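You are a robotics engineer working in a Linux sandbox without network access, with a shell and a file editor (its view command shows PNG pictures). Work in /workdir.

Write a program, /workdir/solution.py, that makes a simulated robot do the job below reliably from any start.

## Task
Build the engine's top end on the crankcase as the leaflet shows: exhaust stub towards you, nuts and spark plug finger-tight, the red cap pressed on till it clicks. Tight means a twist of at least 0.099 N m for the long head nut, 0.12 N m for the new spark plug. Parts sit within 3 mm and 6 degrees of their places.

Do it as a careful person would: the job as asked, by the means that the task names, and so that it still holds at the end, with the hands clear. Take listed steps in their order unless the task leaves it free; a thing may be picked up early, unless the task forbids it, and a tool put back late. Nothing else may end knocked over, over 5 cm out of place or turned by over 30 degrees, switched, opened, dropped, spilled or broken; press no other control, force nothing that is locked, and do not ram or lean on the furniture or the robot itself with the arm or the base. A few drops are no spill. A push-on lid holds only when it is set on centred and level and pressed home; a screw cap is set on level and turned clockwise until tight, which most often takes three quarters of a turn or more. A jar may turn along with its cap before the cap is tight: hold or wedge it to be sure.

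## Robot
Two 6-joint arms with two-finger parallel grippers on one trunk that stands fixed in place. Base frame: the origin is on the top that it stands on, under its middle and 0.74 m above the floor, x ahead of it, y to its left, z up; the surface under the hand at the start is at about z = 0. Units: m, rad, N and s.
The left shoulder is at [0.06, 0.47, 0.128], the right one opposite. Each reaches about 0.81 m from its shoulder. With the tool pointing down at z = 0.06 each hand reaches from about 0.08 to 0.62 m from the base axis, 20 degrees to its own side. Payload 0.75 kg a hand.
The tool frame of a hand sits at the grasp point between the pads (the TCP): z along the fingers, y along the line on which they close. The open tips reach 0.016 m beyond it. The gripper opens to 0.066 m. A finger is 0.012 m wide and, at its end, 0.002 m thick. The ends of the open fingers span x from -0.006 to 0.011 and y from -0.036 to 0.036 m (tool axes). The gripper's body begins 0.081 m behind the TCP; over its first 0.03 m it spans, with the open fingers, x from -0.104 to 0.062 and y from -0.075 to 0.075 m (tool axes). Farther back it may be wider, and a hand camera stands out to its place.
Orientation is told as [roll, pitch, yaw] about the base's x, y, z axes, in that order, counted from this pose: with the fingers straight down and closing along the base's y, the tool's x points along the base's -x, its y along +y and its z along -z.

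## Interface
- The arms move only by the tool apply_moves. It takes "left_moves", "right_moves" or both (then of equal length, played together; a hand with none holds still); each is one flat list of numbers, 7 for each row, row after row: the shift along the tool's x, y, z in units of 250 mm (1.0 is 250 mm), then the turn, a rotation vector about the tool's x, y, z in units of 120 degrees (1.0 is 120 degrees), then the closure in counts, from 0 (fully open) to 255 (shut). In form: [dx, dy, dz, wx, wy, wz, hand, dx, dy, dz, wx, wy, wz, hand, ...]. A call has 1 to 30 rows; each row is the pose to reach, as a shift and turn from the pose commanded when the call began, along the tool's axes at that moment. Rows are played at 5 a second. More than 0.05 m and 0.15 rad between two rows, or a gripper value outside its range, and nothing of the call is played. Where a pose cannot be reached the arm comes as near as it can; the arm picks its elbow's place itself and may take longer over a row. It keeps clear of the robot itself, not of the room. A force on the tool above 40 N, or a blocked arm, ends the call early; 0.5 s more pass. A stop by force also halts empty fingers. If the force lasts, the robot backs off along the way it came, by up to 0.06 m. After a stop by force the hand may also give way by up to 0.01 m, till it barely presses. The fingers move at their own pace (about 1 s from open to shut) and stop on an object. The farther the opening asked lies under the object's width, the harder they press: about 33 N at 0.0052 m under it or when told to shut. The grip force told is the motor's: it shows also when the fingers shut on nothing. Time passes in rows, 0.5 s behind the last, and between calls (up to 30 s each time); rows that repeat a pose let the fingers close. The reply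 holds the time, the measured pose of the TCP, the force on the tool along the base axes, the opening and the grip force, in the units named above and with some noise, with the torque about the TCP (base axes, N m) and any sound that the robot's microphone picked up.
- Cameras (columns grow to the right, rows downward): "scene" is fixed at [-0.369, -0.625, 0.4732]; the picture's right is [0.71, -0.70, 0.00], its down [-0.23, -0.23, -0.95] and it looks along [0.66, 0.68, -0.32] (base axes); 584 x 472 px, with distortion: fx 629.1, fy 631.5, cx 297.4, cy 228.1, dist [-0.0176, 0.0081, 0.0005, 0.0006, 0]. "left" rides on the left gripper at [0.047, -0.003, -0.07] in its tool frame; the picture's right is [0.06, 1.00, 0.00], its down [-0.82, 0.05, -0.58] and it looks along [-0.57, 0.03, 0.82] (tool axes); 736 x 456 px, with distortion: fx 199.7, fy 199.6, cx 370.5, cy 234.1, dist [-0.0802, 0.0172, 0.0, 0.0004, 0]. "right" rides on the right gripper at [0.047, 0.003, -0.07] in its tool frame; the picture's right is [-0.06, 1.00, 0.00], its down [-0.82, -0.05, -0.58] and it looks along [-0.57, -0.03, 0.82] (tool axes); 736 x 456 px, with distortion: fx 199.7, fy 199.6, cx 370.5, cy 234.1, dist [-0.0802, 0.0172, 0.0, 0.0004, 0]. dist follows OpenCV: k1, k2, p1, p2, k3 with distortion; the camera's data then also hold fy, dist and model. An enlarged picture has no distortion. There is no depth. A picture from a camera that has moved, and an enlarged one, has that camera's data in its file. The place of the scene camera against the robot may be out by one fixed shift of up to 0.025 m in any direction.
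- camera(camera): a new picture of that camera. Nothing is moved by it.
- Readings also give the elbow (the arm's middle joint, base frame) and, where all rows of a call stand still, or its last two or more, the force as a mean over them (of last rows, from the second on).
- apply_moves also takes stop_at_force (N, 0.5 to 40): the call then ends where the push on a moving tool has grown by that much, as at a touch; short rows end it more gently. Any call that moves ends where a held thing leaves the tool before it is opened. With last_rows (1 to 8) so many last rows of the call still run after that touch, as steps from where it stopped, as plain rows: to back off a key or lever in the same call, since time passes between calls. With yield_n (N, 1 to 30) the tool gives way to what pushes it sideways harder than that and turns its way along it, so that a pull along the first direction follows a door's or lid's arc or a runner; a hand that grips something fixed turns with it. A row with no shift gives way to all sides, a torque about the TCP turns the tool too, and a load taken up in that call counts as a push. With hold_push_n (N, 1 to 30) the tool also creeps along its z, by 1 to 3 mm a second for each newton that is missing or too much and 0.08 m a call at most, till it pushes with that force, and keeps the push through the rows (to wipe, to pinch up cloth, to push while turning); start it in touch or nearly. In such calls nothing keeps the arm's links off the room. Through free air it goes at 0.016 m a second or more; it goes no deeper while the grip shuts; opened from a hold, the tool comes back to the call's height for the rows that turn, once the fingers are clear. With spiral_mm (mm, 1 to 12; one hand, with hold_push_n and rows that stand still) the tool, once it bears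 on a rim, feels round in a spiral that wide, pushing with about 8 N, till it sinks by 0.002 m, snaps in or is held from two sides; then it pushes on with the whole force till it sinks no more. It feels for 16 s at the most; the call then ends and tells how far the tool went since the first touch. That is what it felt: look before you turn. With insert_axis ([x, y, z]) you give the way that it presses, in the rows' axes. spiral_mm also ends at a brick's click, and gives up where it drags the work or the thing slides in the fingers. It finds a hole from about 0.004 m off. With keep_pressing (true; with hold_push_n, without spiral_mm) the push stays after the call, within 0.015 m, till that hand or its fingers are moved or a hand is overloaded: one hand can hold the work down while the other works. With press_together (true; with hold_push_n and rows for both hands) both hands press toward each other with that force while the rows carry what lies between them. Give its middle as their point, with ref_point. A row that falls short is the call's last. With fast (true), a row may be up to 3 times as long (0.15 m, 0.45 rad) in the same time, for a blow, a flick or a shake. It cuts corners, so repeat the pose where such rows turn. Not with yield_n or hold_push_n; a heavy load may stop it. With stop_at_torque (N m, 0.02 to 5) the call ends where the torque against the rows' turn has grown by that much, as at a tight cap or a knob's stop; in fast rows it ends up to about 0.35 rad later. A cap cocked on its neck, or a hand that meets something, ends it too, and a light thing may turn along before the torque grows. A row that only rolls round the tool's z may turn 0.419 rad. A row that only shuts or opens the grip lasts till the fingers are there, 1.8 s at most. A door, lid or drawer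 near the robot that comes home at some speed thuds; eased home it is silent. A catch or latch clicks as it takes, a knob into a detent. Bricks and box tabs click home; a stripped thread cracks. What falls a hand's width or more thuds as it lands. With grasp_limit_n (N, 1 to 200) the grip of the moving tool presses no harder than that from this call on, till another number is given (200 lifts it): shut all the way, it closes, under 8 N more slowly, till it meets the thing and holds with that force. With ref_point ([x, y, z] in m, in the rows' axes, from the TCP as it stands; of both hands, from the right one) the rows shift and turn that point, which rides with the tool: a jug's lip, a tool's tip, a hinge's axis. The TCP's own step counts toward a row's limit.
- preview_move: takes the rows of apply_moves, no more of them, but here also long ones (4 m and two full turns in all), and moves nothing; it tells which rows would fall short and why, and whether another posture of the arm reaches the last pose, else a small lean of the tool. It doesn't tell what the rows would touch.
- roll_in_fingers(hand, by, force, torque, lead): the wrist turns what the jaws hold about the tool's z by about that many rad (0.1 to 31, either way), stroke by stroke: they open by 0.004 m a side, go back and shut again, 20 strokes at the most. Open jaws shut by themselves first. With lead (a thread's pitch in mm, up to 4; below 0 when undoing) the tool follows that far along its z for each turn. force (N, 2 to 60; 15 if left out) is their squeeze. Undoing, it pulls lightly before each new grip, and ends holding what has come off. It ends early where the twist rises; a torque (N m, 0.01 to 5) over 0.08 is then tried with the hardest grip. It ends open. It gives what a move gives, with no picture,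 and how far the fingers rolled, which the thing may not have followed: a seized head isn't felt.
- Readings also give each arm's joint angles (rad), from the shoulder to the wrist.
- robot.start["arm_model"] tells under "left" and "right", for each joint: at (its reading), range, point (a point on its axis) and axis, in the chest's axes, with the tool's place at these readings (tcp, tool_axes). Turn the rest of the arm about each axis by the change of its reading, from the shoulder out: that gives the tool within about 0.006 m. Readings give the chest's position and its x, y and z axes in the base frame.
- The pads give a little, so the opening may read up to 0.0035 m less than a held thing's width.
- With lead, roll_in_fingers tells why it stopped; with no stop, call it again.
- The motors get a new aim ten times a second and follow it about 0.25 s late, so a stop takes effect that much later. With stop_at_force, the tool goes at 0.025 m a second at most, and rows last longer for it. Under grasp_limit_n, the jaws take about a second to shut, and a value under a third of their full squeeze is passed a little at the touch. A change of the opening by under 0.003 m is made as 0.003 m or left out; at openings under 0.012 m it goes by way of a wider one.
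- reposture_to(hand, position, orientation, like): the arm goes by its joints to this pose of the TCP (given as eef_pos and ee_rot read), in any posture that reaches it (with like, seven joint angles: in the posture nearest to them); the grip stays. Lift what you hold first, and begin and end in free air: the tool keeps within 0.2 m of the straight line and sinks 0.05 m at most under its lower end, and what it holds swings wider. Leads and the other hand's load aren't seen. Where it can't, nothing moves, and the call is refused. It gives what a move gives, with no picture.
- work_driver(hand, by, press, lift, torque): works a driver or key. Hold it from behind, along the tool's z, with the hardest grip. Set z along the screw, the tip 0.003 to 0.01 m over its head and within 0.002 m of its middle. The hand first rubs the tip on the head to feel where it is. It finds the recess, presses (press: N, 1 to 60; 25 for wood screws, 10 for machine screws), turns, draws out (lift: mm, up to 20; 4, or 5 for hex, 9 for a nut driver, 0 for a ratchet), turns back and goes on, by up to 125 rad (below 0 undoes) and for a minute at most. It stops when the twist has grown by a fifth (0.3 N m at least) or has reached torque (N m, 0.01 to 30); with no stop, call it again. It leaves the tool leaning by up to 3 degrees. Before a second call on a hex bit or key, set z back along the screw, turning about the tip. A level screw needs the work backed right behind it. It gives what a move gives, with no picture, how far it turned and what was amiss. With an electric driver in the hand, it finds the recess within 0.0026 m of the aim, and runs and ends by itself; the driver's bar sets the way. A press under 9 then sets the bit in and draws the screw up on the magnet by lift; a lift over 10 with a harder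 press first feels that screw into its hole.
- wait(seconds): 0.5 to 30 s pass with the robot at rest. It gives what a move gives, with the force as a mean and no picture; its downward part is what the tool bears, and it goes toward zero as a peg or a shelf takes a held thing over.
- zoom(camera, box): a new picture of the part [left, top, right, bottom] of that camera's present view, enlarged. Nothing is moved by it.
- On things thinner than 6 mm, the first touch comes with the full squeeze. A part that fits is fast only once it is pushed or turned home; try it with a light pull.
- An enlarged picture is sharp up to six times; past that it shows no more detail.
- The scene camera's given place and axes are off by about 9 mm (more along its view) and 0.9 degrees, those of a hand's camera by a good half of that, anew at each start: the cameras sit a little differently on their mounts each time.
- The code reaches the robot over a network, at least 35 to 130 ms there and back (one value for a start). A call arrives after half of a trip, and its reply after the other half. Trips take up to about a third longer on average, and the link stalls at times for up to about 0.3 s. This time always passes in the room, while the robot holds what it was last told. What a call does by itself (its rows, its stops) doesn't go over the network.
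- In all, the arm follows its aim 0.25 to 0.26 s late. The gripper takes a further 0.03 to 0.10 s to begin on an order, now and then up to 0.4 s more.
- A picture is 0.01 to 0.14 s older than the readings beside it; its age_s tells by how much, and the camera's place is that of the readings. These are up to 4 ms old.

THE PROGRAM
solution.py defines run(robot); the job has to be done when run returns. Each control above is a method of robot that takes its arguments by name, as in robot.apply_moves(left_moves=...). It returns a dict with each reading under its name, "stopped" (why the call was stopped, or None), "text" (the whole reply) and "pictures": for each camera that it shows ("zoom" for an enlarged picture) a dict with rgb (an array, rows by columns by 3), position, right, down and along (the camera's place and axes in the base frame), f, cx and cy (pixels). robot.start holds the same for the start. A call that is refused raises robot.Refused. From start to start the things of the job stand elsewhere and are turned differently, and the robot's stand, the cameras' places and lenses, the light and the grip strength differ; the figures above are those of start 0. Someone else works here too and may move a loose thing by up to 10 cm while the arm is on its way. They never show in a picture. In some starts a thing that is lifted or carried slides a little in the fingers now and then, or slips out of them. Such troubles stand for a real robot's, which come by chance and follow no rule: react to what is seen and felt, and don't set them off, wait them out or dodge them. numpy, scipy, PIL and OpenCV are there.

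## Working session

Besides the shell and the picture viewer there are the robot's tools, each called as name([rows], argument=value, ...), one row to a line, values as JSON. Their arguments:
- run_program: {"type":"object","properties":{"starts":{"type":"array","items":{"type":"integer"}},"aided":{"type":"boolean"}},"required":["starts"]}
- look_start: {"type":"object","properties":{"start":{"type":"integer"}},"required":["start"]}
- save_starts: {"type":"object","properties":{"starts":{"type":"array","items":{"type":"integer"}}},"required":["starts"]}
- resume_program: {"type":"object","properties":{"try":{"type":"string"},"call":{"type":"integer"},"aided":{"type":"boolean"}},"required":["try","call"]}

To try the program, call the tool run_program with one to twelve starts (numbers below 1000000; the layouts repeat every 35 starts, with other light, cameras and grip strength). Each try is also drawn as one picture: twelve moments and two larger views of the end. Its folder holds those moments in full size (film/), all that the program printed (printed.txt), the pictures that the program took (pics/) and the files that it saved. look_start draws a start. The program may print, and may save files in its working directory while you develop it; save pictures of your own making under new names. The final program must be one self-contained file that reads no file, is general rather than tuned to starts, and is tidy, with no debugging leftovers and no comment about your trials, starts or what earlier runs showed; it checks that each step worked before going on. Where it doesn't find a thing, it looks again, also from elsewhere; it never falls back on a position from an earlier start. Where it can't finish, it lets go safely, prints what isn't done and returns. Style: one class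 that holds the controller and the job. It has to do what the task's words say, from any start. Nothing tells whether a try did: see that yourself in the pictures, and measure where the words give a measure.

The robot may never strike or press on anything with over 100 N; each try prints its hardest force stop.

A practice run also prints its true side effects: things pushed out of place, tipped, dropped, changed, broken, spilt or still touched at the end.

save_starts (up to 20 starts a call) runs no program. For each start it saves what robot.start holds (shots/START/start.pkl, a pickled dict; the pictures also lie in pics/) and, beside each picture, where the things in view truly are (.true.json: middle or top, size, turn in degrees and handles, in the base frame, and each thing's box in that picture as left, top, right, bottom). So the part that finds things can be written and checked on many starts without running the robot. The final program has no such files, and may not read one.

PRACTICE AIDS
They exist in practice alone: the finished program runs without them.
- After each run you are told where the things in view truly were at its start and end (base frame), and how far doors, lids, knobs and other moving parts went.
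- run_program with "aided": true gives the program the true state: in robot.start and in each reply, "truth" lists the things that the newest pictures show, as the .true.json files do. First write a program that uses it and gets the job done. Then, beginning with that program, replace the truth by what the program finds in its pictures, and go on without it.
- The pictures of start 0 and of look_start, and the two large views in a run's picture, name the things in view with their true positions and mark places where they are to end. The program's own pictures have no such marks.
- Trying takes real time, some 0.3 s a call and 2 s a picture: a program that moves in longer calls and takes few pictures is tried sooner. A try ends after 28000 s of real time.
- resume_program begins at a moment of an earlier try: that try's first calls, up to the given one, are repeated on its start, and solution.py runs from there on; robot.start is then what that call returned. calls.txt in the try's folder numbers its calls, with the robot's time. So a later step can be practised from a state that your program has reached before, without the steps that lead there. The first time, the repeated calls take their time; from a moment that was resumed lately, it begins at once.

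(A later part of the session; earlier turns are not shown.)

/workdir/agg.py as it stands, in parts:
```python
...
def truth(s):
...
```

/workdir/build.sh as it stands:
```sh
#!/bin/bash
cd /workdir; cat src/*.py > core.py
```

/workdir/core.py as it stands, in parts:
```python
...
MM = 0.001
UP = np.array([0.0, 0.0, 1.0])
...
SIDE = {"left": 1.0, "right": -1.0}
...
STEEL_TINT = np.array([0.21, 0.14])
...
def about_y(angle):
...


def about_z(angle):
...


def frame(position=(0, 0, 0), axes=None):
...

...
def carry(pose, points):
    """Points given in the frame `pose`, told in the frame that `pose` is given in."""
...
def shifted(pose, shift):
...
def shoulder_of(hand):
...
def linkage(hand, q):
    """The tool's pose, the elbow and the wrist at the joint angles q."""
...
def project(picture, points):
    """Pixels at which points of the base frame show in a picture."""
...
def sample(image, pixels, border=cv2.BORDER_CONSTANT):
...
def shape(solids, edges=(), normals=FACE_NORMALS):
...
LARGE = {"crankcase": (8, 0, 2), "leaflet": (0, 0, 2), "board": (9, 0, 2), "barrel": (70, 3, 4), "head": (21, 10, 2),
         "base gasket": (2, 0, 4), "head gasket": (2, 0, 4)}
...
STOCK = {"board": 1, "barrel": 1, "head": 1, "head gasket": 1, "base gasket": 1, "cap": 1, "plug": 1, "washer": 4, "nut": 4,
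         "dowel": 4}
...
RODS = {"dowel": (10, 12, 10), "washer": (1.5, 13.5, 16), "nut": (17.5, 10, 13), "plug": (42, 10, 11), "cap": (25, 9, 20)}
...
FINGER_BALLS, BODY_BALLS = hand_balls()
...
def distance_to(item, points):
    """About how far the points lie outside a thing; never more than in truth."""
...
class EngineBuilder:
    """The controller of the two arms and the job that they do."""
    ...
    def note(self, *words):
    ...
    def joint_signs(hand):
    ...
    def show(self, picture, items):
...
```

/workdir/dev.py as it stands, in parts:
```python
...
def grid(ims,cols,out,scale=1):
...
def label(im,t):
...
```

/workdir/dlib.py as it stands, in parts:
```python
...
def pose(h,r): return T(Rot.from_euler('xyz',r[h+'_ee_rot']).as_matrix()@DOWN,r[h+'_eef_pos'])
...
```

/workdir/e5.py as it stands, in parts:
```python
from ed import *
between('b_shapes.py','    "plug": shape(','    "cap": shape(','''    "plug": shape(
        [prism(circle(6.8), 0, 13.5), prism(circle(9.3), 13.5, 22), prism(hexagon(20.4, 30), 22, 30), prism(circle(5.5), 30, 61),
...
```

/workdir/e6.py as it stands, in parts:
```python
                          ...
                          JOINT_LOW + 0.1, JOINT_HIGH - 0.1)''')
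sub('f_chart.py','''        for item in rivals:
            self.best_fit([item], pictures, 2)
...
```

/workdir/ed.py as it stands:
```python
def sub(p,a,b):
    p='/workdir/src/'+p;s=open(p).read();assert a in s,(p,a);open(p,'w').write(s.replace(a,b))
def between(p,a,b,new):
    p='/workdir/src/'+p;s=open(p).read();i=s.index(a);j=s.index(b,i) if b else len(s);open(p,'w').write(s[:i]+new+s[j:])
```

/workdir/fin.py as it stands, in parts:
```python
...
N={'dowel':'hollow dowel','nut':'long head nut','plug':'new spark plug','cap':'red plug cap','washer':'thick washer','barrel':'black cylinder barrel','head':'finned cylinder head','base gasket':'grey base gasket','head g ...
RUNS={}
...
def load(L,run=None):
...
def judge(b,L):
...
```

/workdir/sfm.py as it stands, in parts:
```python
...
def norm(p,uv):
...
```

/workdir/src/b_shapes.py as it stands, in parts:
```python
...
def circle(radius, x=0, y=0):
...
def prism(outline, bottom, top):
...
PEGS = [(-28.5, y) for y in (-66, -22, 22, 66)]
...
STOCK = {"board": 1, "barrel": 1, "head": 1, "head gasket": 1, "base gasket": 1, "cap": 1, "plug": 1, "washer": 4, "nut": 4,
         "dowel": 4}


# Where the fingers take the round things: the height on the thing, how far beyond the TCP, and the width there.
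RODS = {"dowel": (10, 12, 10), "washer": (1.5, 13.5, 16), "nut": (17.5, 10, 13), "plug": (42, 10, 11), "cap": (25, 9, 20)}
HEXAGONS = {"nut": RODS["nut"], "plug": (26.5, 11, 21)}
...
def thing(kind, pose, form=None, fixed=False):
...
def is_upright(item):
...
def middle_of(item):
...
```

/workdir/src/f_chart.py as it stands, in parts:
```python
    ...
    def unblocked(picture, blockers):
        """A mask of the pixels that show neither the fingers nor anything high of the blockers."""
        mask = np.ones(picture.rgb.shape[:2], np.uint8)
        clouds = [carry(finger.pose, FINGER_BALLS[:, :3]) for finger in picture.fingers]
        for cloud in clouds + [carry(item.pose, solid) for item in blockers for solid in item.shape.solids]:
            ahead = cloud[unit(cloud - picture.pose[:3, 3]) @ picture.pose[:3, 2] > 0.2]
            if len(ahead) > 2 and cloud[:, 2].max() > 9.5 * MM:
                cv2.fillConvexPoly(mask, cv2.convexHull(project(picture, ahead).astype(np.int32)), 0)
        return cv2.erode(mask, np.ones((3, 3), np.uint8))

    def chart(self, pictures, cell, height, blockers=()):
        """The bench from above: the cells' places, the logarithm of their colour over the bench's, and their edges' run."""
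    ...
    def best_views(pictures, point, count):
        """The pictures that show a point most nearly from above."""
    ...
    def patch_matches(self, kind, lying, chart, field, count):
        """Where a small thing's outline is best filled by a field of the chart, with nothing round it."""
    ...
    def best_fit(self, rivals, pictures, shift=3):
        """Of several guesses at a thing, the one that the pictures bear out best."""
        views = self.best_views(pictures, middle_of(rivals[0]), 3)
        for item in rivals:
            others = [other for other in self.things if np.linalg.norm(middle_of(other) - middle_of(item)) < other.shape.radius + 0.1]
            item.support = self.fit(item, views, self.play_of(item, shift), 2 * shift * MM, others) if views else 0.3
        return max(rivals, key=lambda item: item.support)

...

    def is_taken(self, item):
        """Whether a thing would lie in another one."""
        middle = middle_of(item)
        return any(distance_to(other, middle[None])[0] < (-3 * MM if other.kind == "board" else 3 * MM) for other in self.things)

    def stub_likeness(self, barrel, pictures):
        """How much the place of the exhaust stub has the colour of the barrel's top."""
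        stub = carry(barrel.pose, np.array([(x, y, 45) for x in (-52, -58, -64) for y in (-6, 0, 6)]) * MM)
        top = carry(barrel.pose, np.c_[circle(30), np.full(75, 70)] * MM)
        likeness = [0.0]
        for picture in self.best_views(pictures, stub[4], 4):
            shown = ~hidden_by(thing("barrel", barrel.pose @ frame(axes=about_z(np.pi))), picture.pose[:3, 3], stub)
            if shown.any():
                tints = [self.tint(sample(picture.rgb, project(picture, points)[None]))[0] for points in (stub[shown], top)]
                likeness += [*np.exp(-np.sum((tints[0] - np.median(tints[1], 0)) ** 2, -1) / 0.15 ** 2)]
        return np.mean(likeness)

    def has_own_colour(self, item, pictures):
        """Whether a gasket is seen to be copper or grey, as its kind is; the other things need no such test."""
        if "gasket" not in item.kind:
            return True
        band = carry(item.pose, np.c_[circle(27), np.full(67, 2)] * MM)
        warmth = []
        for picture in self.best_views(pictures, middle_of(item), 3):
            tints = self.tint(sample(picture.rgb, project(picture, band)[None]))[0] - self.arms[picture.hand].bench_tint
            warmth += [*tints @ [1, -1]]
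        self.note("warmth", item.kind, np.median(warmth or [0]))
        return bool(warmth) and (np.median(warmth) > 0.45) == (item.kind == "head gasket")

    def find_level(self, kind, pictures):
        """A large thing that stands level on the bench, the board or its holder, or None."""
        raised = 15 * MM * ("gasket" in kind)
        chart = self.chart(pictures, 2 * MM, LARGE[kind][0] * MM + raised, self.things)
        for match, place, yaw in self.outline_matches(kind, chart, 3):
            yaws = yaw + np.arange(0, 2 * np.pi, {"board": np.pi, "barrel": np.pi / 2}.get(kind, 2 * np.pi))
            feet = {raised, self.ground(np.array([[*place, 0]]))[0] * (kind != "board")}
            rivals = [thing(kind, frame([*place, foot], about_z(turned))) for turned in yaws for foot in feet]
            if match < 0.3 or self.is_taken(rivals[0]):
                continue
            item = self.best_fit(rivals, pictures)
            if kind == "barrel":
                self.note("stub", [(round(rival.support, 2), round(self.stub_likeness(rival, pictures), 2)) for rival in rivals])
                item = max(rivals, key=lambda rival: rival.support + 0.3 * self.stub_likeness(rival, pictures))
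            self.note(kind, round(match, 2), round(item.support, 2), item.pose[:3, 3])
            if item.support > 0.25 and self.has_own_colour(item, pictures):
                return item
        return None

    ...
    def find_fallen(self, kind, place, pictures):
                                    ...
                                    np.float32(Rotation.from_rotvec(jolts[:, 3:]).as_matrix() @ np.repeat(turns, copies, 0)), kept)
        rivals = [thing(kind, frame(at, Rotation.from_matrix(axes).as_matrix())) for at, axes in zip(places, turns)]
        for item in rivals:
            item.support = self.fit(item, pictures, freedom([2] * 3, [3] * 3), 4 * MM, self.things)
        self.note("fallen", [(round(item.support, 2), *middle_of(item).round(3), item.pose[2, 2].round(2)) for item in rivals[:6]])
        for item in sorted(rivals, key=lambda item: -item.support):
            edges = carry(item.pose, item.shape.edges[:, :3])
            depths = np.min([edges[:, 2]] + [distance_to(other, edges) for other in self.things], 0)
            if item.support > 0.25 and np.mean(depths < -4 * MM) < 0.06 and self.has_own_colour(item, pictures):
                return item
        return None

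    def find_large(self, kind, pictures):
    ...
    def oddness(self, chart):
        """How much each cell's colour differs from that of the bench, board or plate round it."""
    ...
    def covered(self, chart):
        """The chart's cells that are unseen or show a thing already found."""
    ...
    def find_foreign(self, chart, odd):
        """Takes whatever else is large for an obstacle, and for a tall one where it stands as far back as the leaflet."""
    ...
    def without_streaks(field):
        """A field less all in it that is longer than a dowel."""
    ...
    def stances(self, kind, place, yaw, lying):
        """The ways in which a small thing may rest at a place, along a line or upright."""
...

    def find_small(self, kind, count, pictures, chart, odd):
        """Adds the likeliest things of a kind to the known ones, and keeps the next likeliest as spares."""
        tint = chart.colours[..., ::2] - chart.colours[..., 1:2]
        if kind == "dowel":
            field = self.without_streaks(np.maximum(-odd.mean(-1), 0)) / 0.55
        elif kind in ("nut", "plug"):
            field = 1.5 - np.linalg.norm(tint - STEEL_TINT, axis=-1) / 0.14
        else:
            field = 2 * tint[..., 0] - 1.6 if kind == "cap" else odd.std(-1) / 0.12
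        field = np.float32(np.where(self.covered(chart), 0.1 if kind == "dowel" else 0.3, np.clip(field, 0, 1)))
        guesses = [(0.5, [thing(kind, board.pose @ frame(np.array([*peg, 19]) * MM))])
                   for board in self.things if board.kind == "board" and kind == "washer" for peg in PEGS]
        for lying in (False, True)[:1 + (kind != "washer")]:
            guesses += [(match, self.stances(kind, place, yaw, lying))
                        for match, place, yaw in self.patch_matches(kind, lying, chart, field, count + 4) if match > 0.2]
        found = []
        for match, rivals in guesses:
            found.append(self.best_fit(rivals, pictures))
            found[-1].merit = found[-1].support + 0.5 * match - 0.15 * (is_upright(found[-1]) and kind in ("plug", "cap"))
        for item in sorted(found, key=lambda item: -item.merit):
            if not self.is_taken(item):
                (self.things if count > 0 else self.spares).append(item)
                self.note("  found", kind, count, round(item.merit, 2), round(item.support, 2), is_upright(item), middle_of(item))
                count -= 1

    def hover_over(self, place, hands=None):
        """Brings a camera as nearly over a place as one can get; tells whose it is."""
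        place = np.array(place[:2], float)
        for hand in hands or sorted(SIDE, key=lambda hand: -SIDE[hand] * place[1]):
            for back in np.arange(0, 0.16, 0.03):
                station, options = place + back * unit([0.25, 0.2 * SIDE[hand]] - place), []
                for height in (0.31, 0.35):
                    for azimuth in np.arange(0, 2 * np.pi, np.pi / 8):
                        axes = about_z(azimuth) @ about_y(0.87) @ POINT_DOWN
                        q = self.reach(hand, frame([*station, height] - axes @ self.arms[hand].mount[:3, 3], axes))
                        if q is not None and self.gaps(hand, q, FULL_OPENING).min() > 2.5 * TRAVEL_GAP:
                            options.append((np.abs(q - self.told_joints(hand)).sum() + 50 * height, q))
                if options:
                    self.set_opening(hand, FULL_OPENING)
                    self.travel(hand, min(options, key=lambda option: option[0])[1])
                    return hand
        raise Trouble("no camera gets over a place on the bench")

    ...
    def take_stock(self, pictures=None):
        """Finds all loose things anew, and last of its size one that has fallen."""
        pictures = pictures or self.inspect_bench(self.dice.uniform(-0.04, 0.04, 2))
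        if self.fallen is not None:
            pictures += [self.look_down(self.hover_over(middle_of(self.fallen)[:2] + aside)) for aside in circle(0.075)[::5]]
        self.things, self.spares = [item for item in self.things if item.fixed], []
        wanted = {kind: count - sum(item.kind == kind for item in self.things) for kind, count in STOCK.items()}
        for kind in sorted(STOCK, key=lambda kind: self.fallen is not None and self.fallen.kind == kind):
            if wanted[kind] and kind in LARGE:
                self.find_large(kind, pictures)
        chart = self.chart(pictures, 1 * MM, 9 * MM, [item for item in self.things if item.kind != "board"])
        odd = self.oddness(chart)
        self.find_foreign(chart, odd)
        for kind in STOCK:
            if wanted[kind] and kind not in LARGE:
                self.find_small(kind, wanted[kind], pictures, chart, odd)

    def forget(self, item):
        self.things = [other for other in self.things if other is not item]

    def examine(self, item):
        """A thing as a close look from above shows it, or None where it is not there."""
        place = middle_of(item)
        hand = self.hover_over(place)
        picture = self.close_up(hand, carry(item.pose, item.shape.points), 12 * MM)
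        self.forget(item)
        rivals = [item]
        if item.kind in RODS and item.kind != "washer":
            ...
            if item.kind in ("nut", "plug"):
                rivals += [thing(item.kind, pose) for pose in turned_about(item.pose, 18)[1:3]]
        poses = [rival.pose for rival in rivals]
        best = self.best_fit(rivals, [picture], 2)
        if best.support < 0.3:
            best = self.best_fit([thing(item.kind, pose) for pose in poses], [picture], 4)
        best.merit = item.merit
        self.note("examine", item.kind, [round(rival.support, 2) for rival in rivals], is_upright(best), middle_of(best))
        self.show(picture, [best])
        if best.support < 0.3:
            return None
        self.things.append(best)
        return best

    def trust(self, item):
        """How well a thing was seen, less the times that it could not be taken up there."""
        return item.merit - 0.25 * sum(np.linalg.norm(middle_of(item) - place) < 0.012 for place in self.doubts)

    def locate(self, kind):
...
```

```bash
cd /workdir; cat > e2.py <<'EOF'
from ed import *
sub('b_shapes.py','''         "dowel": 4}


# Where''','''         "dowel": 4}
# Rings on the things that are told from others by their colour.
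COLOUR_RINGS = {"base gasket": prism(circle(27), 2, 2), "head gasket": prism(circle(27), 2, 2), "washer": prism(circle(6), 3, 3),
                "dowel": prism(circle(4.2), 4, 12)}
# Where''')
between('f_chart.py','    def has_own_colour(','    def find_level(','''    def has_own_colour(self, item, pictures):
        """Whether a gasket, washer or dowel shows the colour of its kind; the other things need no such test."""
        if item.kind not in COLOUR_RINGS or not pictures:
            return bool(pictures)
        ring = carry(item.pose, COLOUR_RINGS[item.kind] * MM)
        tints = np.concatenate([self.tint(sample(picture.rgb, project(picture, ring)[None]))[0] - self.arms[picture.hand].bench_tint
                                for picture in pictures])
        self.note("colour", item.kind, np.percentile(tints @ [1, -1], [50, 85]).round(2), np.median(np.linalg.norm(tints - STEEL_TINT, axis=1)).round(2))
        if item.kind == "dowel":
            return np.median(np.linalg.norm(tints - STEEL_TINT, axis=1)) < 0.36
        warmth = np.percentile(tints @ [1, -1], 85 if item.kind == "washer" else 50)
        return (warmth > 0.43) == (item.kind != "base gasket")

''')
sub('f_chart.py','if item.support > 0.25 and self.has_own_colour(item, pictures):','if item.support > 0.25 and self.has_own_colour(item, self.best_views(pictures, middle_of(item), 3)):')
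sub('f_chart.py','''            if item.support > 0.25 and np.mean(depths < -4 * MM) < 0.06 and self.has_own_colour(item, pictures):''','''            views = self.best_views(pictures, middle_of(item), 3)
            if item.support > 0.25 and np.mean(depths < -4 * MM) < 0.06 and self.has_own_colour(item, views):''')
sub('f_chart.py','others) if views else 0.3','others) if views else 0.2')
sub('f_chart.py','cloud[:, 2].max() > 9.5 * MM','cloud[:, 2].max() > 12.5 * MM')
between('f_chart.py','    def find_small(','    def hover_over(','''    def likeness(self, kind, chart, odd):
        """How much each cell of the chart looks like a small thing of a kind."""
        tint, ground = (colours[..., ::2] - colours[..., 1:2] for colours in (chart.colours, chart.colours - odd))
        steel = 1.5 - 1.8 * np.linalg.norm(tint - STEEL_TINT, axis=-1) / np.maximum(np.linalg.norm(ground - STEEL_TINT, axis=-1), 0.25)
        if kind == "dowel":
            field = self.without_streaks(np.float32(np.maximum(-odd.mean(-1) / 0.55, np.clip(steel, 0, 1))))
        else:
            field = {"cap": 2 * tint[..., 0] - 1.6, "washer": odd.std(-1) / 0.12}.get(kind, steel)
        return np.float32(np.where(self.covered(chart), 0.1 if kind == "dowel" else 0.3, np.clip(field, 0, 1)))

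    def find_small(self, kind, count, pictures, chart, odd, earlier):
        """Adds the likeliest things of a kind to the known ones, and keeps the next likeliest as spares."""
        field = self.likeness(kind, chart, odd)
        guesses = [(0.5, [thing(kind, board.pose @ frame(np.array([*peg, 19]) * MM))])
                   for board in self.things if board.kind == "board" and kind == "washer" for peg in PEGS]
        guesses += [(0.4, [thing(kind, item.pose)]) for item in earlier if item.kind == kind]
        for lying in (False, True)[:1 + (kind != "washer")]:
            guesses += [(match, self.stances(kind, place, yaw, lying))
                        for match, place, yaw in self.patch_matches(kind, lying, chart, field, count + 4) if match > 0.2]
        found = []
        for match, rivals in guesses:
            item = self.best_fit(rivals, pictures)
            item.merit = item.support + 0.5 * match - 0.15 * (is_upright(item) and kind in ("plug", "cap"))
            item.merit -= 0.3 * (abs(middle_of(item)[1]) > 0.41 or not -0.02 < middle_of(item)[0] < 0.6)
            item.merit -= 0.3 * (not self.has_own_colour(item, self.best_views(pictures, middle_of(item), 2)))
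            found.append(item)
        for item in sorted(found, key=lambda item: -item.merit):
            if not self.is_taken(item):
                (self.things if count > 0 else self.spares).append(item)
                self.note("  found", kind, count, round(item.merit, 2), round(item.support, 2), is_upright(item), middle_of(item))
                count -= 1

''')
sub('f_chart.py','''        self.things, self.spares = [item for item in self.things if item.fixed], []
''','''        earlier = [item for item in self.things if not item.fixed]
        self.things, self.spares = [item for item in self.things if item.fixed], []
''')
sub('f_chart.py','self.find_small(kind, wanted[kind], pictures, chart, odd)','self.find_small(kind, wanted[kind], pictures, chart, odd, earlier)')
EOF
PYTHONPATH=. python e2.py; ./build.sh
cat > an72.py <<'EOF'
"""colour of true / false small things in the overview pictures"""
from fin import *
import collections
R=collections.defaultdict(list)
for L in sorted(RUNS)[int(sys.argv[1])::2]:
    b,P=load(L);b.take_stock(P);miss,false=judge(b,L);pickle.dump(b.things,open(f'/workdir/v/world{L}.pkl','wb'))
    T=agg.truth(L);w=[]
    for it in b.things+b.spares:
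        if it.kind in('dowel','washer','nut'):
            ok=any(t['name']==N[it.kind] and np.linalg.norm(middle_of(it)[:2]-t['centre'][:2])<.012 for t in T)
            c=[];b.note=lambda *a:c.append(a);own=b.has_own_colour(it,b.best_views(P,middle_of(it),2))
            R[it.kind,ok].append((L,it.merit,own,c[0][2][1] if c else 0,c[0][3] if c else 0))
    print(L,*(['MISS',miss] if miss else []),*(['FALSE',[f for f in false if f[0] not in('plug','cap')]] if [f for f in false if f[0] not in('plug','cap')] else []),flush=True)
for k in sorted(R):
    a=np.array(R[k],float);print(k,len(a),'own',a[:,2].mean().round(2),'merit',np.percentile(a[:,1],[0,5,50,95,100]).round(2),'warm',np.percentile(a[:,3],[0,5,50,95]).round(2),'steel',np.percentile(a[:,4],[5,50,95,100]).round(2))
EOF
(python an72.py 0 > v/f0.txt 2>&1 &  python an72.py 1 > v/f1.txt 2>&1; wait); cat v/f0.txt v/f1.txt | grep -v '^[0-9]*$'
```

```text
0 FALSE [('dowel', 0.358, 0.036, 0.82)]
2 FALSE [('dowel', 0.467, -0.203, 0.85)]
4 FALSE [('dowel', 0.538, -0.206, 0.88), ('dowel', 0.443, -0.097, 0.87)]
6 MISS [('nut', [0.574, -0.226, 0.007], [(2, 0.22), (3, 0.19)])]
10 MISS [('dowel', [0.19, 0.24, 0.007], []), ('nut', [0.432, -0.098, 0.016], []), ('washer', [0.308, -0.244, 0.021], [(1, 0.56)])] FALSE [('dowel', 0.306, -0.213, 0.16), ('nut', 0.192, 0.239, 0.48), ('washer', 0.432, -0.102, 0.6)]
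12 FALSE [('dowel', 0.467, -0.3, 0.85), ('dowel', 0.002, -0.159, 0.84), ('dowel', 0.063, -0.157, 0.8)]
28 FALSE [('dowel', 0.034, -0.173, 0.86)]
('dowel', False) 28 own 0.39 merit [-0.3  -0.18  0.11  0.87  0.88] warm [0.   0.   0.2  1.45] steel [0.   0.16 0.99 1.15]
('dowel', True) 63 own 0.97 merit [0.44 0.7  0.84 0.94 0.97] warm [0.1  0.12 0.16 0.66] steel [0.06 0.09 0.27 0.54]
('nut', False) 119 own 0.69 merit [-0.25 -0.17  0.14  0.58  0.98] warm [0. 0. 0. 0.] steel [0. 0. 0. 0.]
('nut', True) 71 own 0.97 merit [0.19 0.71 0.88 1.06 1.22] warm [0. 0. 0. 0.] steel [0. 0. 0. 0.]
('washer', False) 132 own 0.33 merit [-0.46 -0.25  0.17  0.6   0.95] warm [-0.45  0.    0.14  0.71] steel [0.   0.13 0.4  0.47]
('washer', True) 69 own 0.97 merit [0.5  0.66 0.88 1.06 1.1 ] warm [0.29 0.52 0.69 0.75] steel [0.24 0.45 0.51 0.53]
1 MISS [('dowel', [0.411, 0.043, 0.007], []), ('nut', [0.571, -0.106, 0.007], [(4, 0.27), (5, 0.25)])] FALSE [('dowel', 0.58, -0.098, 0.03), ('nut', 0.41, 0.043, 0.58)]
9 FALSE [('dowel', 0.473, -0.12, 0.91)]
11 FALSE [('dowel', 0.109, -0.233, 0.88), ('dowel', 0.09, -0.139, 0.85)]
('dowel', False) 28 own 0.21 merit [-0.27 -0.26  0.1   0.87  0.91] warm [0.   0.   0.65 1.22] steel [0.   0.34 0.66 0.87]
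('dowel', True) 64 own 0.98 merit [0.49 0.68 0.85 0.97 1.04] warm [0.09 0.11 0.16 0.67] steel [0.06 0.08 0.19 0.67]
('nut', False) 114 own 0.74 merit [-0.25 -0.15  0.21  0.56  0.68] warm [0. 0. 0. 0.] steel [0. 0. 0. 0.]
('nut', True) 69 own 0.97 merit [0.25 0.73 0.91 1.04 1.26] warm [0. 0. 0. 0.] steel [0. 0. 0. 0.]
('washer', False) 120 own 0.2 merit [-0.29 -0.25  0.16  0.53  0.62] warm [0.   0.   0.11 1.03] steel [0.   0.06 0.37 1.13]
('washer', True) 69 own 1.0 merit [0.61 0.69 0.87 0.99 1.03] warm [0.46 0.57 0.69 0.74] steel [0.3  0.44 0.51 0.51]
```

```bash
cd /workdir; cat > an73.py <<'EOF'
from fin import *
ims=[]
for L,pts in ((1,[(.411,.043),(.571,-.106)]),(6,[(.574,-.226)]),(10,[(.19,.24),(.432,-.098),(.308,-.244)])):
    b,P=load(L);N_=[];b.note=lambda *a:N_.append(a);b.take_stock(P)
    print(L,RUNS[L],[(a[1],a[2],a[3],a[4],a[5],*a[6][:2].round(3)) for a in N_ if a[0]=='  found' and a[1] in('nut',) and a[2]>-3],[ (middle_of(t).round(2)) for t in b.things if t.kind=='foreign'])
    for x,y in pts:
        c3=np.array([x,y,.007])
        for p in sorted(P,key=lambda p:np.linalg.norm(p.pose[:2,3]-c3[:2]))[:2]:
            c=project(p,c3);h=35*MM*p.fx/np.linalg.norm(c3-p.pose[:3,3]);s=100/h
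            ims.append(label(cv2.warpAffine(p.rgb,np.array([[s,0,100-s*c[0]],[0,s,100-s*c[1]]]),(200,200)),'%d %.2f %.2f %d'%(L,x,y,any(p is v for v in b.best_views(P,c3,3)))))
grid(ims,6,'v/a.png')
EOF
python an73.py
```

```text
1 022_start1 [('nut', 4, 0.94, 0.54, False, 0.308, -0.246), ('nut', 3, 0.93, 0.57, False, 0.25, -0.104), ('nut', 2, 0.86, 0.5, False, 0.228, -0.278), ('nut', 1, 0.58, 0.27, True, 0.41, 0.043), ('nut', 0, 0.54, 0.26, True, 0.415, 0.073), ('nut', -1, 0.53, 0.23, True, 0.22, 0.117), ('nut', -2, 0.36, 0.21, False, 0.213, 0.125)] [array([ 0.26, -0.38,  0.02]), array([ 0.36, -0.38,  0.02]), array([ 0.57, -0.39,  0.1 ])]
6 028_start41 [('nut', 4, 1.15, 0.78, False, 0.178, -0.157), ('nut', 3, 1.01, 0.76, False, 0.356, 0.046), ('nut', 2, 0.86, 0.5, False, 0.45, 0.03), ('nut', 1, 0.52, 0.31, True, 0.353, 0.049), ('nut', 0, 0.45, 0.23, True, 0.212, -0.011), ('nut', -1, 0.45, 0.24, True, 0.193, -0.296), ('nut', -2, 0.22, 0.2, False, 0.581, -0.217)] [array([0.34, 0.58, 0.02]), array([ 0.28, -0.46,  0.02]), array([ 0.39, -0.46,  0.02])]
10 028_start45 [('nut', 4, 0.89, 0.53, False, 0.417, 0.05), ('nut', 3, 0.77, 0.5, False, 0.361, 0.02), ('nut', 2, 0.71, 0.38, False, 0.467, -0.035), ('nut', 1, 0.48, 0.23, True, 0.192, 0.239), ('nut', 0, 0.28, 0.31, False, 0.537, -0.419), ('nut', -1, 0.19, 0.2, True, -0.056, -0.415), ('nut', -2, 0.11, 0.17, False, -0.057, -0.423)] [array([ 0.26, -0.42,  0.02]), array([ 0.36, -0.43,  0.02])]
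```

View /workdir/v/a.png

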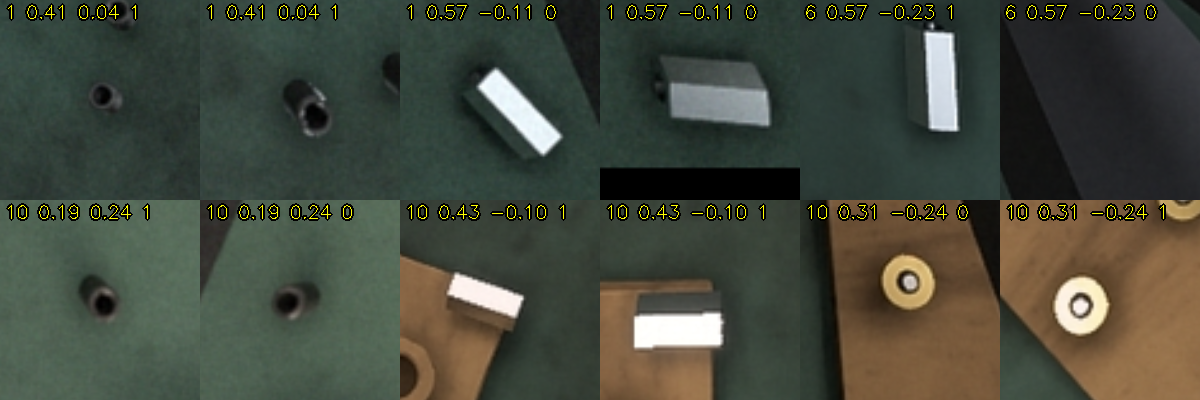

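```bash
cd /workdir; cat > e3.py <<'EOF'
from ed import *
sub('f_chart.py','others) if views else 0.2','others) if views else 0.29')
between('f_chart.py','    def is_taken(','    def stub_likeness(','''    def is_taken(self, item):
        """Whether a thing would lie in another one, or a small one over another."""
        middle = middle_of(item)
        return any(distance_to(other, middle[None])[0] < {"board": -3, "crankcase": 0.5}.get(other.kind, 3) * MM
                   or other.kind in RODS and np.linalg.norm((middle_of(other) - middle)[:2]) < 8 * MM for other in self.things)

''')
sub('f_chart.py','''        """Adds the likeliest things of a kind to the known ones, and keeps the next likeliest as spares."""''','''        """Adds the places where a small thing of a kind may be to the spares."""''')
between('f_chart.py','''        found = []
        for match, rivals in guesses:''','    def hover_over(','''        for match, rivals in guesses:
            item = self.best_fit(rivals, pictures)
            views = self.best_views(pictures, middle_of(item), 2)
            item.merit = item.support + 0.5 * match - 0.15 * (is_upright(item) and kind in ("plug", "cap"))
            item.merit -= 0.3 * (abs(middle_of(item)[1]) > 0.41 or not -0.02 < middle_of(item)[0] < 0.6)
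            item.merit -= 0.3 * (bool(views) and not self.has_own_colour(item, views))
            self.spares.append(item)

    def missing(self, kind):
        return STOCK[kind] - sum(item.kind == kind for item in self.things)

    def accept_spares(self, least):
        """Takes the likeliest spares for known things, as far as such things are missing and their merit is enough."""
        spares, self.spares = sorted(self.spares, key=lambda item: -item.merit), []
        for item in spares:
            if not self.is_taken(item):
                (self.things if self.missing(item.kind) > 0 and item.merit > least else self.spares).append(item)

''')
between('f_chart.py','        wanted = {kind: count - sum','    def forget(','''        for kind in sorted(STOCK, key=lambda kind: self.fallen is not None and self.fallen.kind == kind):
            if self.missing(kind) and kind in LARGE:
                self.find_large(kind, pictures)
        chart = self.chart(pictures, 1 * MM, 9 * MM, [item for item in self.things if item.kind != "board"])
        odd = self.oddness(chart)
        self.find_foreign(chart, odd)
        for kind in STOCK:
            if self.missing(kind) and kind not in LARGE:
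                self.find_small(kind, pictures, chart, odd, earlier)
                self.accept_spares(0.68)
        self.accept_spares(0.3)
        [self.note("  found", item.kind, any(item is other for other in self.things), round(item.merit, 2), round(item.support, 2), is_upright(item), middle_of(item)) for item in self.things + self.spares if item.merit > 0.3 and not item.fixed]

''')
sub('f_chart.py','def find_small(self, kind, count, pictures, chart, odd, earlier)','def find_small(self, kind, pictures, chart, odd, earlier)')
sub('f_chart.py','chart, field, count + 4) if match > 0.2]','chart, field, self.missing(kind) + 4) if match > 0.2]')
between('f_chart.py','''        poses = [rival.pose for rival in rivals]
        best = self.best_fit(rivals, [picture], 2)''','    def trust(','''        poses = [rival.pose for rival in rivals]
        best = self.best_fit(rivals, [picture], 2)
        if best.support < 0.55:
            again = [thing(item.kind, rival.pose) for rival in rivals] + [thing(item.kind, pose) for pose in poses]
            best = max(best, self.best_fit(again, [picture], 3.5), key=lambda rival: rival.support)
        best.merit = item.merit
        self.note("examine", item.kind, [round(rival.support, 2) for rival in rivals + [best]], is_upright(best), middle_of(best))
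        self.show(picture, [best])
        if best.support < 0.3 or not self.has_own_colour(best, [picture]):
            return None
        lowest = carry(best.pose, best.shape.edges[:, :3])[:, 2].min()
        best.pose = shifted(best.pose, max(-lowest, 0) * UP)
        self.things.append(best)
        return best

''')
EOF
PYTHONPATH=. python e3.py; ./build.sh;(python an72.py 0 > v/f0.txt 2>&1 &  python an72.py 1 > v/f1.txt 2>&1; wait); cat v/f0.txt v/f1.txt | grep -v '^[0-9]*$'
```

```text
0 FALSE [('dowel', 0.358, 0.036, 0.82)]
Traceback (most recent call last):
  File "/workdir/an72.py", line 6, in <module>
    b,P=load(L);b.take_stock(P);miss,false=judge(b,L);pickle.dump(b.things,open(f'/workdir/v/world{L}.pkl','wb'))
                ~~~~~~~~~~~~^^^
  File "/workdir/core.py", line 1222, in take_stock
    [self.note("  found", item.kind, any(item is other for other in self.things), round(item.merit, 2), round(item.support, 2), is_upright(item), middle_of(item)) for item in self.things + self.spares if item.merit > 0.3 and not item.fixed]
                                                                                                                                                                                                            ^^^^^^^^^^
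AttributeError: 'types.SimpleNamespace' object has no attribute 'merit'
Traceback (most recent call last):
  File "/workdir/an72.py", line 6, in <module>
    b,P=load(L);b.take_stock(P);miss,false=judge(b,L);pickle.dump(b.things,open(f'/workdir/v/world{L}.pkl','wb'))
                ~~~~~~~~~~~~^^^
  File "/workdir/core.py", line 1222, in take_stock
    [self.note("  found", item.kind, any(item is other for other in self.things), round(item.merit, 2), round(item.support, 2), is_upright(item), middle_of(item)) for item in self.things + self.spares if item.merit > 0.3 and not item.fixed]
                                                                                                                                                                                                            ^^^^^^^^^^
AttributeError: 'types.SimpleNamespace' object has no attribute 'merit'
```

```bash
cd /workdir; cat > e4.py <<'EOF'
from ed import *
sub('f_chart.py','if item.merit > 0.3 and not item.fixed]','if not item.fixed and item.merit > 0.3]')
sub('f_chart.py','''        lowest = carry(best.pose, best.shape.edges[:, :3])[:, 2].min()
        best.pose = shifted(best.pose, max(-lowest, 0) * UP)
''','''        best.pose = shifted(best.pose, max(-carry(best.pose, best.shape.points)[:, 2].min(), 0) * UP)
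''')
EOF
PYTHONPATH=. python e4.py; ./build.sh;(python an72.py 0 > v/f0.txt 2>&1 &  python an72.py 1 > v/f1.txt 2>&1; wait); cat v/f0.txt v/f1.txt | grep -v '^[0-9]*$'
```

```text
0 FALSE [('dowel', 0.358, 0.036, 0.82)]
2 FALSE [('dowel', 0.467, -0.203, 0.85)]
4 FALSE [('dowel', 0.538, -0.206, 0.88), ('dowel', 0.443, -0.097, 0.87)]
12 FALSE [('dowel', 0.467, -0.3, 0.85), ('dowel', 0.002, -0.159, 0.84), ('dowel', 0.063, -0.157, 0.8)]
28 FALSE [('dowel', 0.034, -0.173, 0.86)]
('dowel', False) 29 own 0.41 merit [-0.14 -0.05  0.19  0.87  0.88] warm [0.   0.   0.21 1.45] steel [0.   0.18 0.98 1.15]
('dowel', True) 64 own 0.97 merit [0.44 0.7  0.83 0.93 0.97] warm [0.1  0.12 0.16 0.66] steel [0.06 0.09 0.27 0.54]
('nut', False) 95 own 0.62 merit [-0.02  0.06  0.24  0.42  0.98] warm [0. 0. 0. 0.] steel [0. 0. 0. 0.]
('nut', True) 70 own 0.99 merit [0.61 0.75 0.88 1.06 1.22] warm [0. 0. 0. 0.] steel [0. 0. 0. 0.]
('washer', False) 74 own 0.42 merit [-0.46 -0.28  0.19  0.67  0.95] warm [-0.45 -0.27  0.05  1.47] steel [0.   0.09 1.05 1.28]
('washer', True) 69 own 0.97 merit [0.5  0.66 0.88 1.06 1.1 ] warm [0.29 0.52 0.69 0.75] steel [0.24 0.45 0.51 0.53]
9 FALSE [('dowel', 0.473, -0.12, 0.91)]
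11 FALSE [('dowel', 0.109, -0.233, 0.88), ('dowel', 0.09, -0.139, 0.85)]
('dowel', False) 24 own 0.25 merit [-0.07  0.06  0.15  0.88  0.91] warm [0.   0.   0.68 1.23] steel [0.   0.38 0.69 0.87]
('dowel', True) 65 own 0.98 merit [0.49 0.68 0.85 0.97 1.04] warm [0.09 0.11 0.16 0.67] steel [0.06 0.08 0.19 0.67]
('nut', False) 89 own 0.66 merit [-0.01  0.08  0.26  0.35  0.62] warm [0. 0. 0. 0.] steel [0. 0. 0. 0.]
('nut', True) 68 own 0.97 merit [0.66 0.75 0.91 1.04 1.26] warm [0. 0. 0. 0.] steel [0. 0. 0. 0.]
('washer', False) 75 own 0.32 merit [-0.29 -0.2   0.2   0.52  0.61] warm [0.   0.   0.   1.58] steel [0.   0.   1.17 1.35]
('washer', True) 68 own 1.0 merit [0.61 0.69 0.87 0.99 1.03] warm [0.46 0.57 0.69 0.74] steel [0.33 0.44 0.51 0.51]
```

```bash
cd /workdir
grep -h -B3 -A3 "robot's body\|own body" runs/031_start13/calls_full.txt | cut -c1-420 | head -30; grep -l "robot's body" runs/0[23]*/calls_full.txt
```

```text
902 apply_moves {} 1309.2 []
904 apply_moves {} 1313.0 []
905 apply_moves {} 1317.0 []
907 apply_moves {} 1321.4 ["right hand out of reach, approached as far as the arm can: row 18 (row 18: the arm would meet the robot's body; short by 0.005 m and 0.0 rad)"]
908 reposture_to {'hand': 'right', 'position': [0.1566181390234141, -0.3563499142904062, 0.040568603523866736], 'orientation': [0.05928341618009595, 0.6059696346225834, -0.12457078739934979], 'like': [0.39931691557945154, -0.09764422224086772, 0.0, 2.5304748227722578, 0.36246440036069, 1.2432125890803953, 0.3303066598912764]} 1322.3 []
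909 reposture_to {'hand': 'right', 'position': [0.15622545618836614, -0.35659024786340643, 0.03978154963628133], 'orientation': [0.05769093669942756, 0.6066157404646328, -0.12616897902640462], 'like': [0.39931691557945154, -0.095624396639663, 0.0, 2.5324748227722575, 0.36246440036069, 1.2402125890803954, 0.3303066598912764]} 1323.1 []
910 reposture_to {'hand': 'left', 'position': [0.26473404382134424, 0.47667598331222477, 0.29144245733771756], 'orientation': [0.0405763678788121, -0.031090194212376465, 0.04589759896671627], 'like': [0.00861478915713214, -0.5043328946321487, 0.0, 1.8343468710238733, -0.043174780483277886, 1.7825540964051925, 0.045454826902630745]} 1323.9 []
--
1232 apply_moves {} 1891.6 []
1234 apply_moves {} 1894.2 []
1235 apply_moves {} 1899.9 []
1237 apply_moves {} 1903.9 ["right hand out of reach, approached as far as the arm can: row 16 (row 16: the arm would meet the robot's body; short by 0.007 m and 0.0 rad)"]
1238 reposture_to {'hand': 'right', 'position': [0.15387022459674693, -0.359912223533891, 0.050589385096934864], 'orientation': [0.04770331901531699, 0.6131731357290242, -0.1311774710008442], 'like': [0.3927819564776913, -0.13524710635192752, 0.0, 2.5262302770841787, 0.3490205845202724, 1.2930641936113247, 0.34866875084570675]} 1904.8 []
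1239 reposture_to {'hand': 'right', 'position': [0.15393898557386843, -0.35940588781837873, 0.04991115987783093], 'orientation': [0.04492696359607902, 0.6113252508846183, -0.13297502508866615], 'like': [0.3967819564776913, -0.13325787582414855, 0.0, 2.5262302770841787, 0.3490205845202724, 1.2890641936113247, 0.35266875084570676]} 1905.6 []
1240 reposture_to {'hand': 'left', 'position': [0.2619584247257824, 0.47766935551576495, 0.28745001017626814], 'orientation': [0.044776568502032474, -0.02218066996621726, 0.05236133510900451], 'like': [0.007588781105533492, -0.5102417359109259, 0.0, 1.8520105248705796, -0.04705297374474665, 1.7801418443298875, 0.05021351685894158]} 1906.4 []
--
1337 apply_moves {} 2057.6 []
1339 apply_moves {} 2058.9 []
1341 apply_moves {} 2062.9 []
1342 apply_moves {} 2067.9 ["left hand out of reach, approached as far as the arm can: row 21 (row 21: the arm would meet the robot's body; short by 0.013 m and 0.087 rad)"]
1343 reposture_to {'hand': 'left', 'position': [-0.07390803716872286, 0.4117113191606243, 0.11807363561810102], 'orientation': [0.09464595336681869, 0.45390070710727803, -3.0205286225716654], 'like': [2.9205887811055335, -0.32799291367581734, 0.0, 2.3630105248705795, -0.13805297374474665, 1.5501418443298876, -0.08778648314105841]} 2068.7 []
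1344 reposture_to {'hand': 'left', 'position': [-0.0738454323748533, 0.4113194572758368, 0.1181231997402783], 'orientation': [0.09662593134556485, 0.45407916044108676, -3.020555747023204], 'like': [2.9205887811055335, -0.32799291367581734, 0.0, 2.3630105248705795, -0.14005297374474665, 1.5501418443298876, -0.08778648314105841]} 2069.6 []
1345 reposture_to {'hand': 'left', 'position': [-0.0738454323748533, 0.4113194572758368, 0.1181231997402783], 'orientation': [0.09662593134556485, 0.45407916044108676, -3.020555747023204], 'like': [2.9205887811055335, -0.32799291367581734, 0.0, 2.3630105248705795, -0.14005297374474665, 1.5501418443298876, -0.08778648314105841]} 2070.4 []
--
1898 apply_moves {} 2816.7 []
1899 apply_moves {} 2817.6 []
1901 apply_moves {} 2820.7 []
1903 apply_moves {} 2826.3 ["right hand out of reach, approached as far as the arm can: row 24 (row 24: the arm would meet the robot's body; short by 0.0 m and 0.105 rad)"]
1904 reposture_to {'hand': 'right', 'position': [0.15360287023131974, -0.35859736665878217, 0.018311765038869526], 'orientation': [0.2972272940268167, 0.8222992087653922, 0.04743115465432576], 'like': [0.24678195647769133, 0.15649463081229106, 0.0, 2.5082302770841785, 0.46102058452027245, 1.2770641936113247, 0.0066687508457067566]} 2827.2 []
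1905 reposture_to {'hand': 'right', 'position': [0.15387550951134596, -0.3585819892492811, 0.018019478698219654], 'orientation': [0.29455857757764814, 0.820969366513995, 0.04376571810888916], 'like': [0.24678195647769133, 0.15649463081229106, 0.0, 2.5082302770841785, 0.46102058452027245, 1.2750641936113247, 0.008668750845706756]} 2828.0 []
runs/027_start14/calls_full.txt
runs/031_start13/calls_full.txt
```

```bash
cd /workdir; cat > an74.py <<'EOF'
from dev import *
def feats(hand,q,op):
    tool,el,wr=linkage(hand,q);f=FINGER_BALLS+[0,op/2,0,0];balls=np.r_[f,f*[1,-1,1,1],BODY_BALLS];P=carry(tool,balls[:,:3]);r=balls[:,3]
    S=shoulder_of(hand);base=thing('arm base',frame(S*[1,1,0]));d=distance_to(base,P)-r
    top=S+about_z(q[0])@about_y(q[1])@[0,0,.3]
    t=np.clip((P-S)@(top-S)/.09,0,1);u=np.linalg.norm(P-S-t[:,None]*(top-S),axis=1)-r
    rad=np.linalg.norm((P-S)[:,:2],axis=1)-r;k=rad.argmin()
    return d.min(),u.min(),rad[k],P[k,2],balls[k,:3].round(3)
out=[]
for f in sorted(glob.glob('runs/0[23]*/calls.pkl')):
    if f<'runs/024': continue
    C=pickle.load(open(f,'rb'))
    for c in C:
        r=c['reply']
        for h in SIDE:
            if h+'_joint angles' not in r: continue
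            q=np.delete(r[h+'_joint angles'],2)*EngineBuilder.joint_signs(h)
            bad="robot's body" in r['text'] and h+' hand out' in r['text']
            if q[2]>2.25 or bad: out.append((bad,f[5:-10],c['n'],h,*feats(h,q,r[h+'_opening']),q.round(2)))
for o in out:
    if o[0]: print(o)
ok=[o for o in out if not o[0]];print(len(ok))
seen=set()
for o in sorted(ok,key=lambda o:o[6]):
    k=(o[1],o[2]//15)
    if k not in seen: seen.add(k);print(o[1:4],np.round(o[4:8],3),o[8],o[9])
    if len(seen)>14: break
EOF
python an74.py
```

```text
(True, '027_start14', 664, 'right', 0.008672469479592215, 0.10072592523442518, 0.09867853864784178, 0.10613978114013395, array([ 0.01 ,  0.07 , -0.086]), array([ 1.93, -0.08,  2.57, -0.53,  1.15, -0.52]))
(True, '027_start14', 969, 'right', 0.00781711553786564, 0.09987753886731092, 0.09782138083649458, 0.10617319092307702, array([ 0.01 ,  0.07 , -0.086]), array([ 1.94, -0.08,  2.58, -0.54,  1.15, -0.5 ]))
(True, '027_start14', 985, 'right', 0.014632274359643357, 0.10829018045293377, 0.10497835779665955, 0.09938340434015942, array([ 0.01 ,  0.07 , -0.086]), array([ 2.02,  0.03,  2.54, -0.57,  1.24, -0.39]))
(True, '027_start14', 1001, 'right', 0.013278429462593305, 0.10665701162091086, 0.10353331161464657, 0.10038157654353551, array([ 0.01 ,  0.07 , -0.086]), array([ 2.02,  0.01,  2.55, -0.58,  1.23, -0.4 ]))
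(True, '027_start14', 1016, 'right', 0.013156198784900028, 0.1063630742065882, 0.10330031441803897, 0.10068182969851103, array([ 0.01 ,  0.07 , -0.086]), array([ 2.  ,  0.02,  2.54, -0.57,  1.23, -0.41]))
(True, '027_start14', 1031, 'right', 0.012595374912771712, 0.1056122178445893, 0.1027468188473723, 0.10164747942409257, array([ 0.01 ,  0.07 , -0.086]), array([ 2.01,  0.01,  2.55, -0.57,  1.24, -0.42]))
(True, '027_start14', 1047, 'right', 0.013184338738817539, 0.10641976061542614, 0.10336847426831955, 0.10072606165794919, array([ 0.01 ,  0.07 , -0.086]), array([ 2.01,  0.01,  2.55, -0.58,  1.23, -0.41]))
(True, '031_start13', 907, 'right', 0.01303804986182202, 0.11335155712323126, 0.10977452549252716, 0.09083489481160942, array([ 0.03 , -0.043, -0.044]), array([ 0.4 , -0.09,  2.53,  0.36,  1.24,  0.33]))
(True, '031_start13', 1237, 'right', 0.01386340822779785, 0.11014912249057301, 0.10717042637843122, 0.10227789595218166, array([ 0.03 , -0.042, -0.044]), array([ 0.39, -0.13,  2.52,  0.35,  1.3 ,  0.35]))
(True, '031_start13', 1342, 'left', 0.031118080979468776, 0.1264944284180403, 0.1219214365944108, 0.20973545882761216, array([ 0.048,  0.   , -0.082]), array([-2.92, -0.31,  2.37,  0.14,  1.55,  0.09]))
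(True, '031_start13', 1903, 'right', 0.005442433375079206, 0.12932598747020052, 0.11064757932564295, 0.060383577559797716, array([ 0.03 , -0.042, -0.044]), array([0.25, 0.16, 2.51, 0.46, 1.28, 0.01]))
941
('031_start13', 1294, 'right') [ 0.033  0.073 -0.028  0.353] [ 0.    0.   -0.19] [-1.63 -1.26  2.55 -0.88  2.   -1.62]
('030_start19', 67, 'left') [ 0.033  0.08  -0.006  0.295] [ 0.01   0.07  -0.086] [ 0.87 -0.8   2.44 -0.64  2.16 -0.87]
('031_start54', 67, 'left') [ 0.033  0.081 -0.005  0.295] [ 0.01   0.07  -0.086] [ 0.86 -0.8   2.44 -0.64  2.15 -0.87]
('031_start13', 1597, 'right') [ 0.033  0.081 -0.003  0.353] [ 0.    0.   -0.19] [ 1.27 -1.15  2.54  0.91  1.89  1.51]
('031_start13', 1285, 'right') [ 0.033  0.082 -0.003  0.353] [ 0.    0.   -0.19] [ 1.22 -1.14  2.54  0.91  1.93  1.47]
('031_start13', 1443, 'right') [ 0.032  0.081 -0.003  0.352] [ 0.    0.   -0.19] [ 1.19 -1.14  2.54  0.91  1.95  1.45]
('031_start13', 1845, 'right') [ 0.032  0.081 -0.002  0.353] [ 0.    0.   -0.19] [ 1.23 -1.14  2.54  0.91  1.92  1.47]
('031_start13', 1549, 'right') [ 0.032  0.081 -0.002  0.352] [ 0.    0.   -0.19] [ 1.22 -1.14  2.54  0.91  1.93  1.46]
('031_start13', 2057, 'right') [ 0.032  0.082 -0.001  0.353] [ 0.    0.   -0.19] [ 1.25 -1.14  2.54  0.91  1.9   1.49]
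('031_start13', 2013, 'right') [ 0.032  0.081 -0.001  0.352] [ 0.    0.   -0.19] [ 1.27 -1.14  2.54  0.91  1.89  1.5 ]
('031_start13', 1402, 'left') [ 0.037  0.078 -0.001  0.299] [ 0.01   0.07  -0.086] [ 0.51 -0.77  2.41 -0.54  2.15 -0.86]
('031_start13', 1493, 'right') [0.031 0.081 0.    0.351] [ 0.    0.   -0.19] [ 1.27 -1.13  2.54  0.91  1.88  1.49]
('031_start32', 391, 'left') [0.034 0.071 0.003 0.296] [ 0.01  -0.07  -0.086] [-0.85 -0.76  2.42  0.49  2.15  0.83]
('031_start54', 201, 'left') [0.037 0.089 0.003 0.299] [ 0.01  -0.07  -0.086] [-1.14 -0.79  2.42  0.65  2.1   0.98]
('031_start13', 1699, 'right') [0.032 0.083 0.004 0.353] [ 0.    0.   -0.19] [ 1.31 -1.12  2.54  0.9   1.85  1.51]
```

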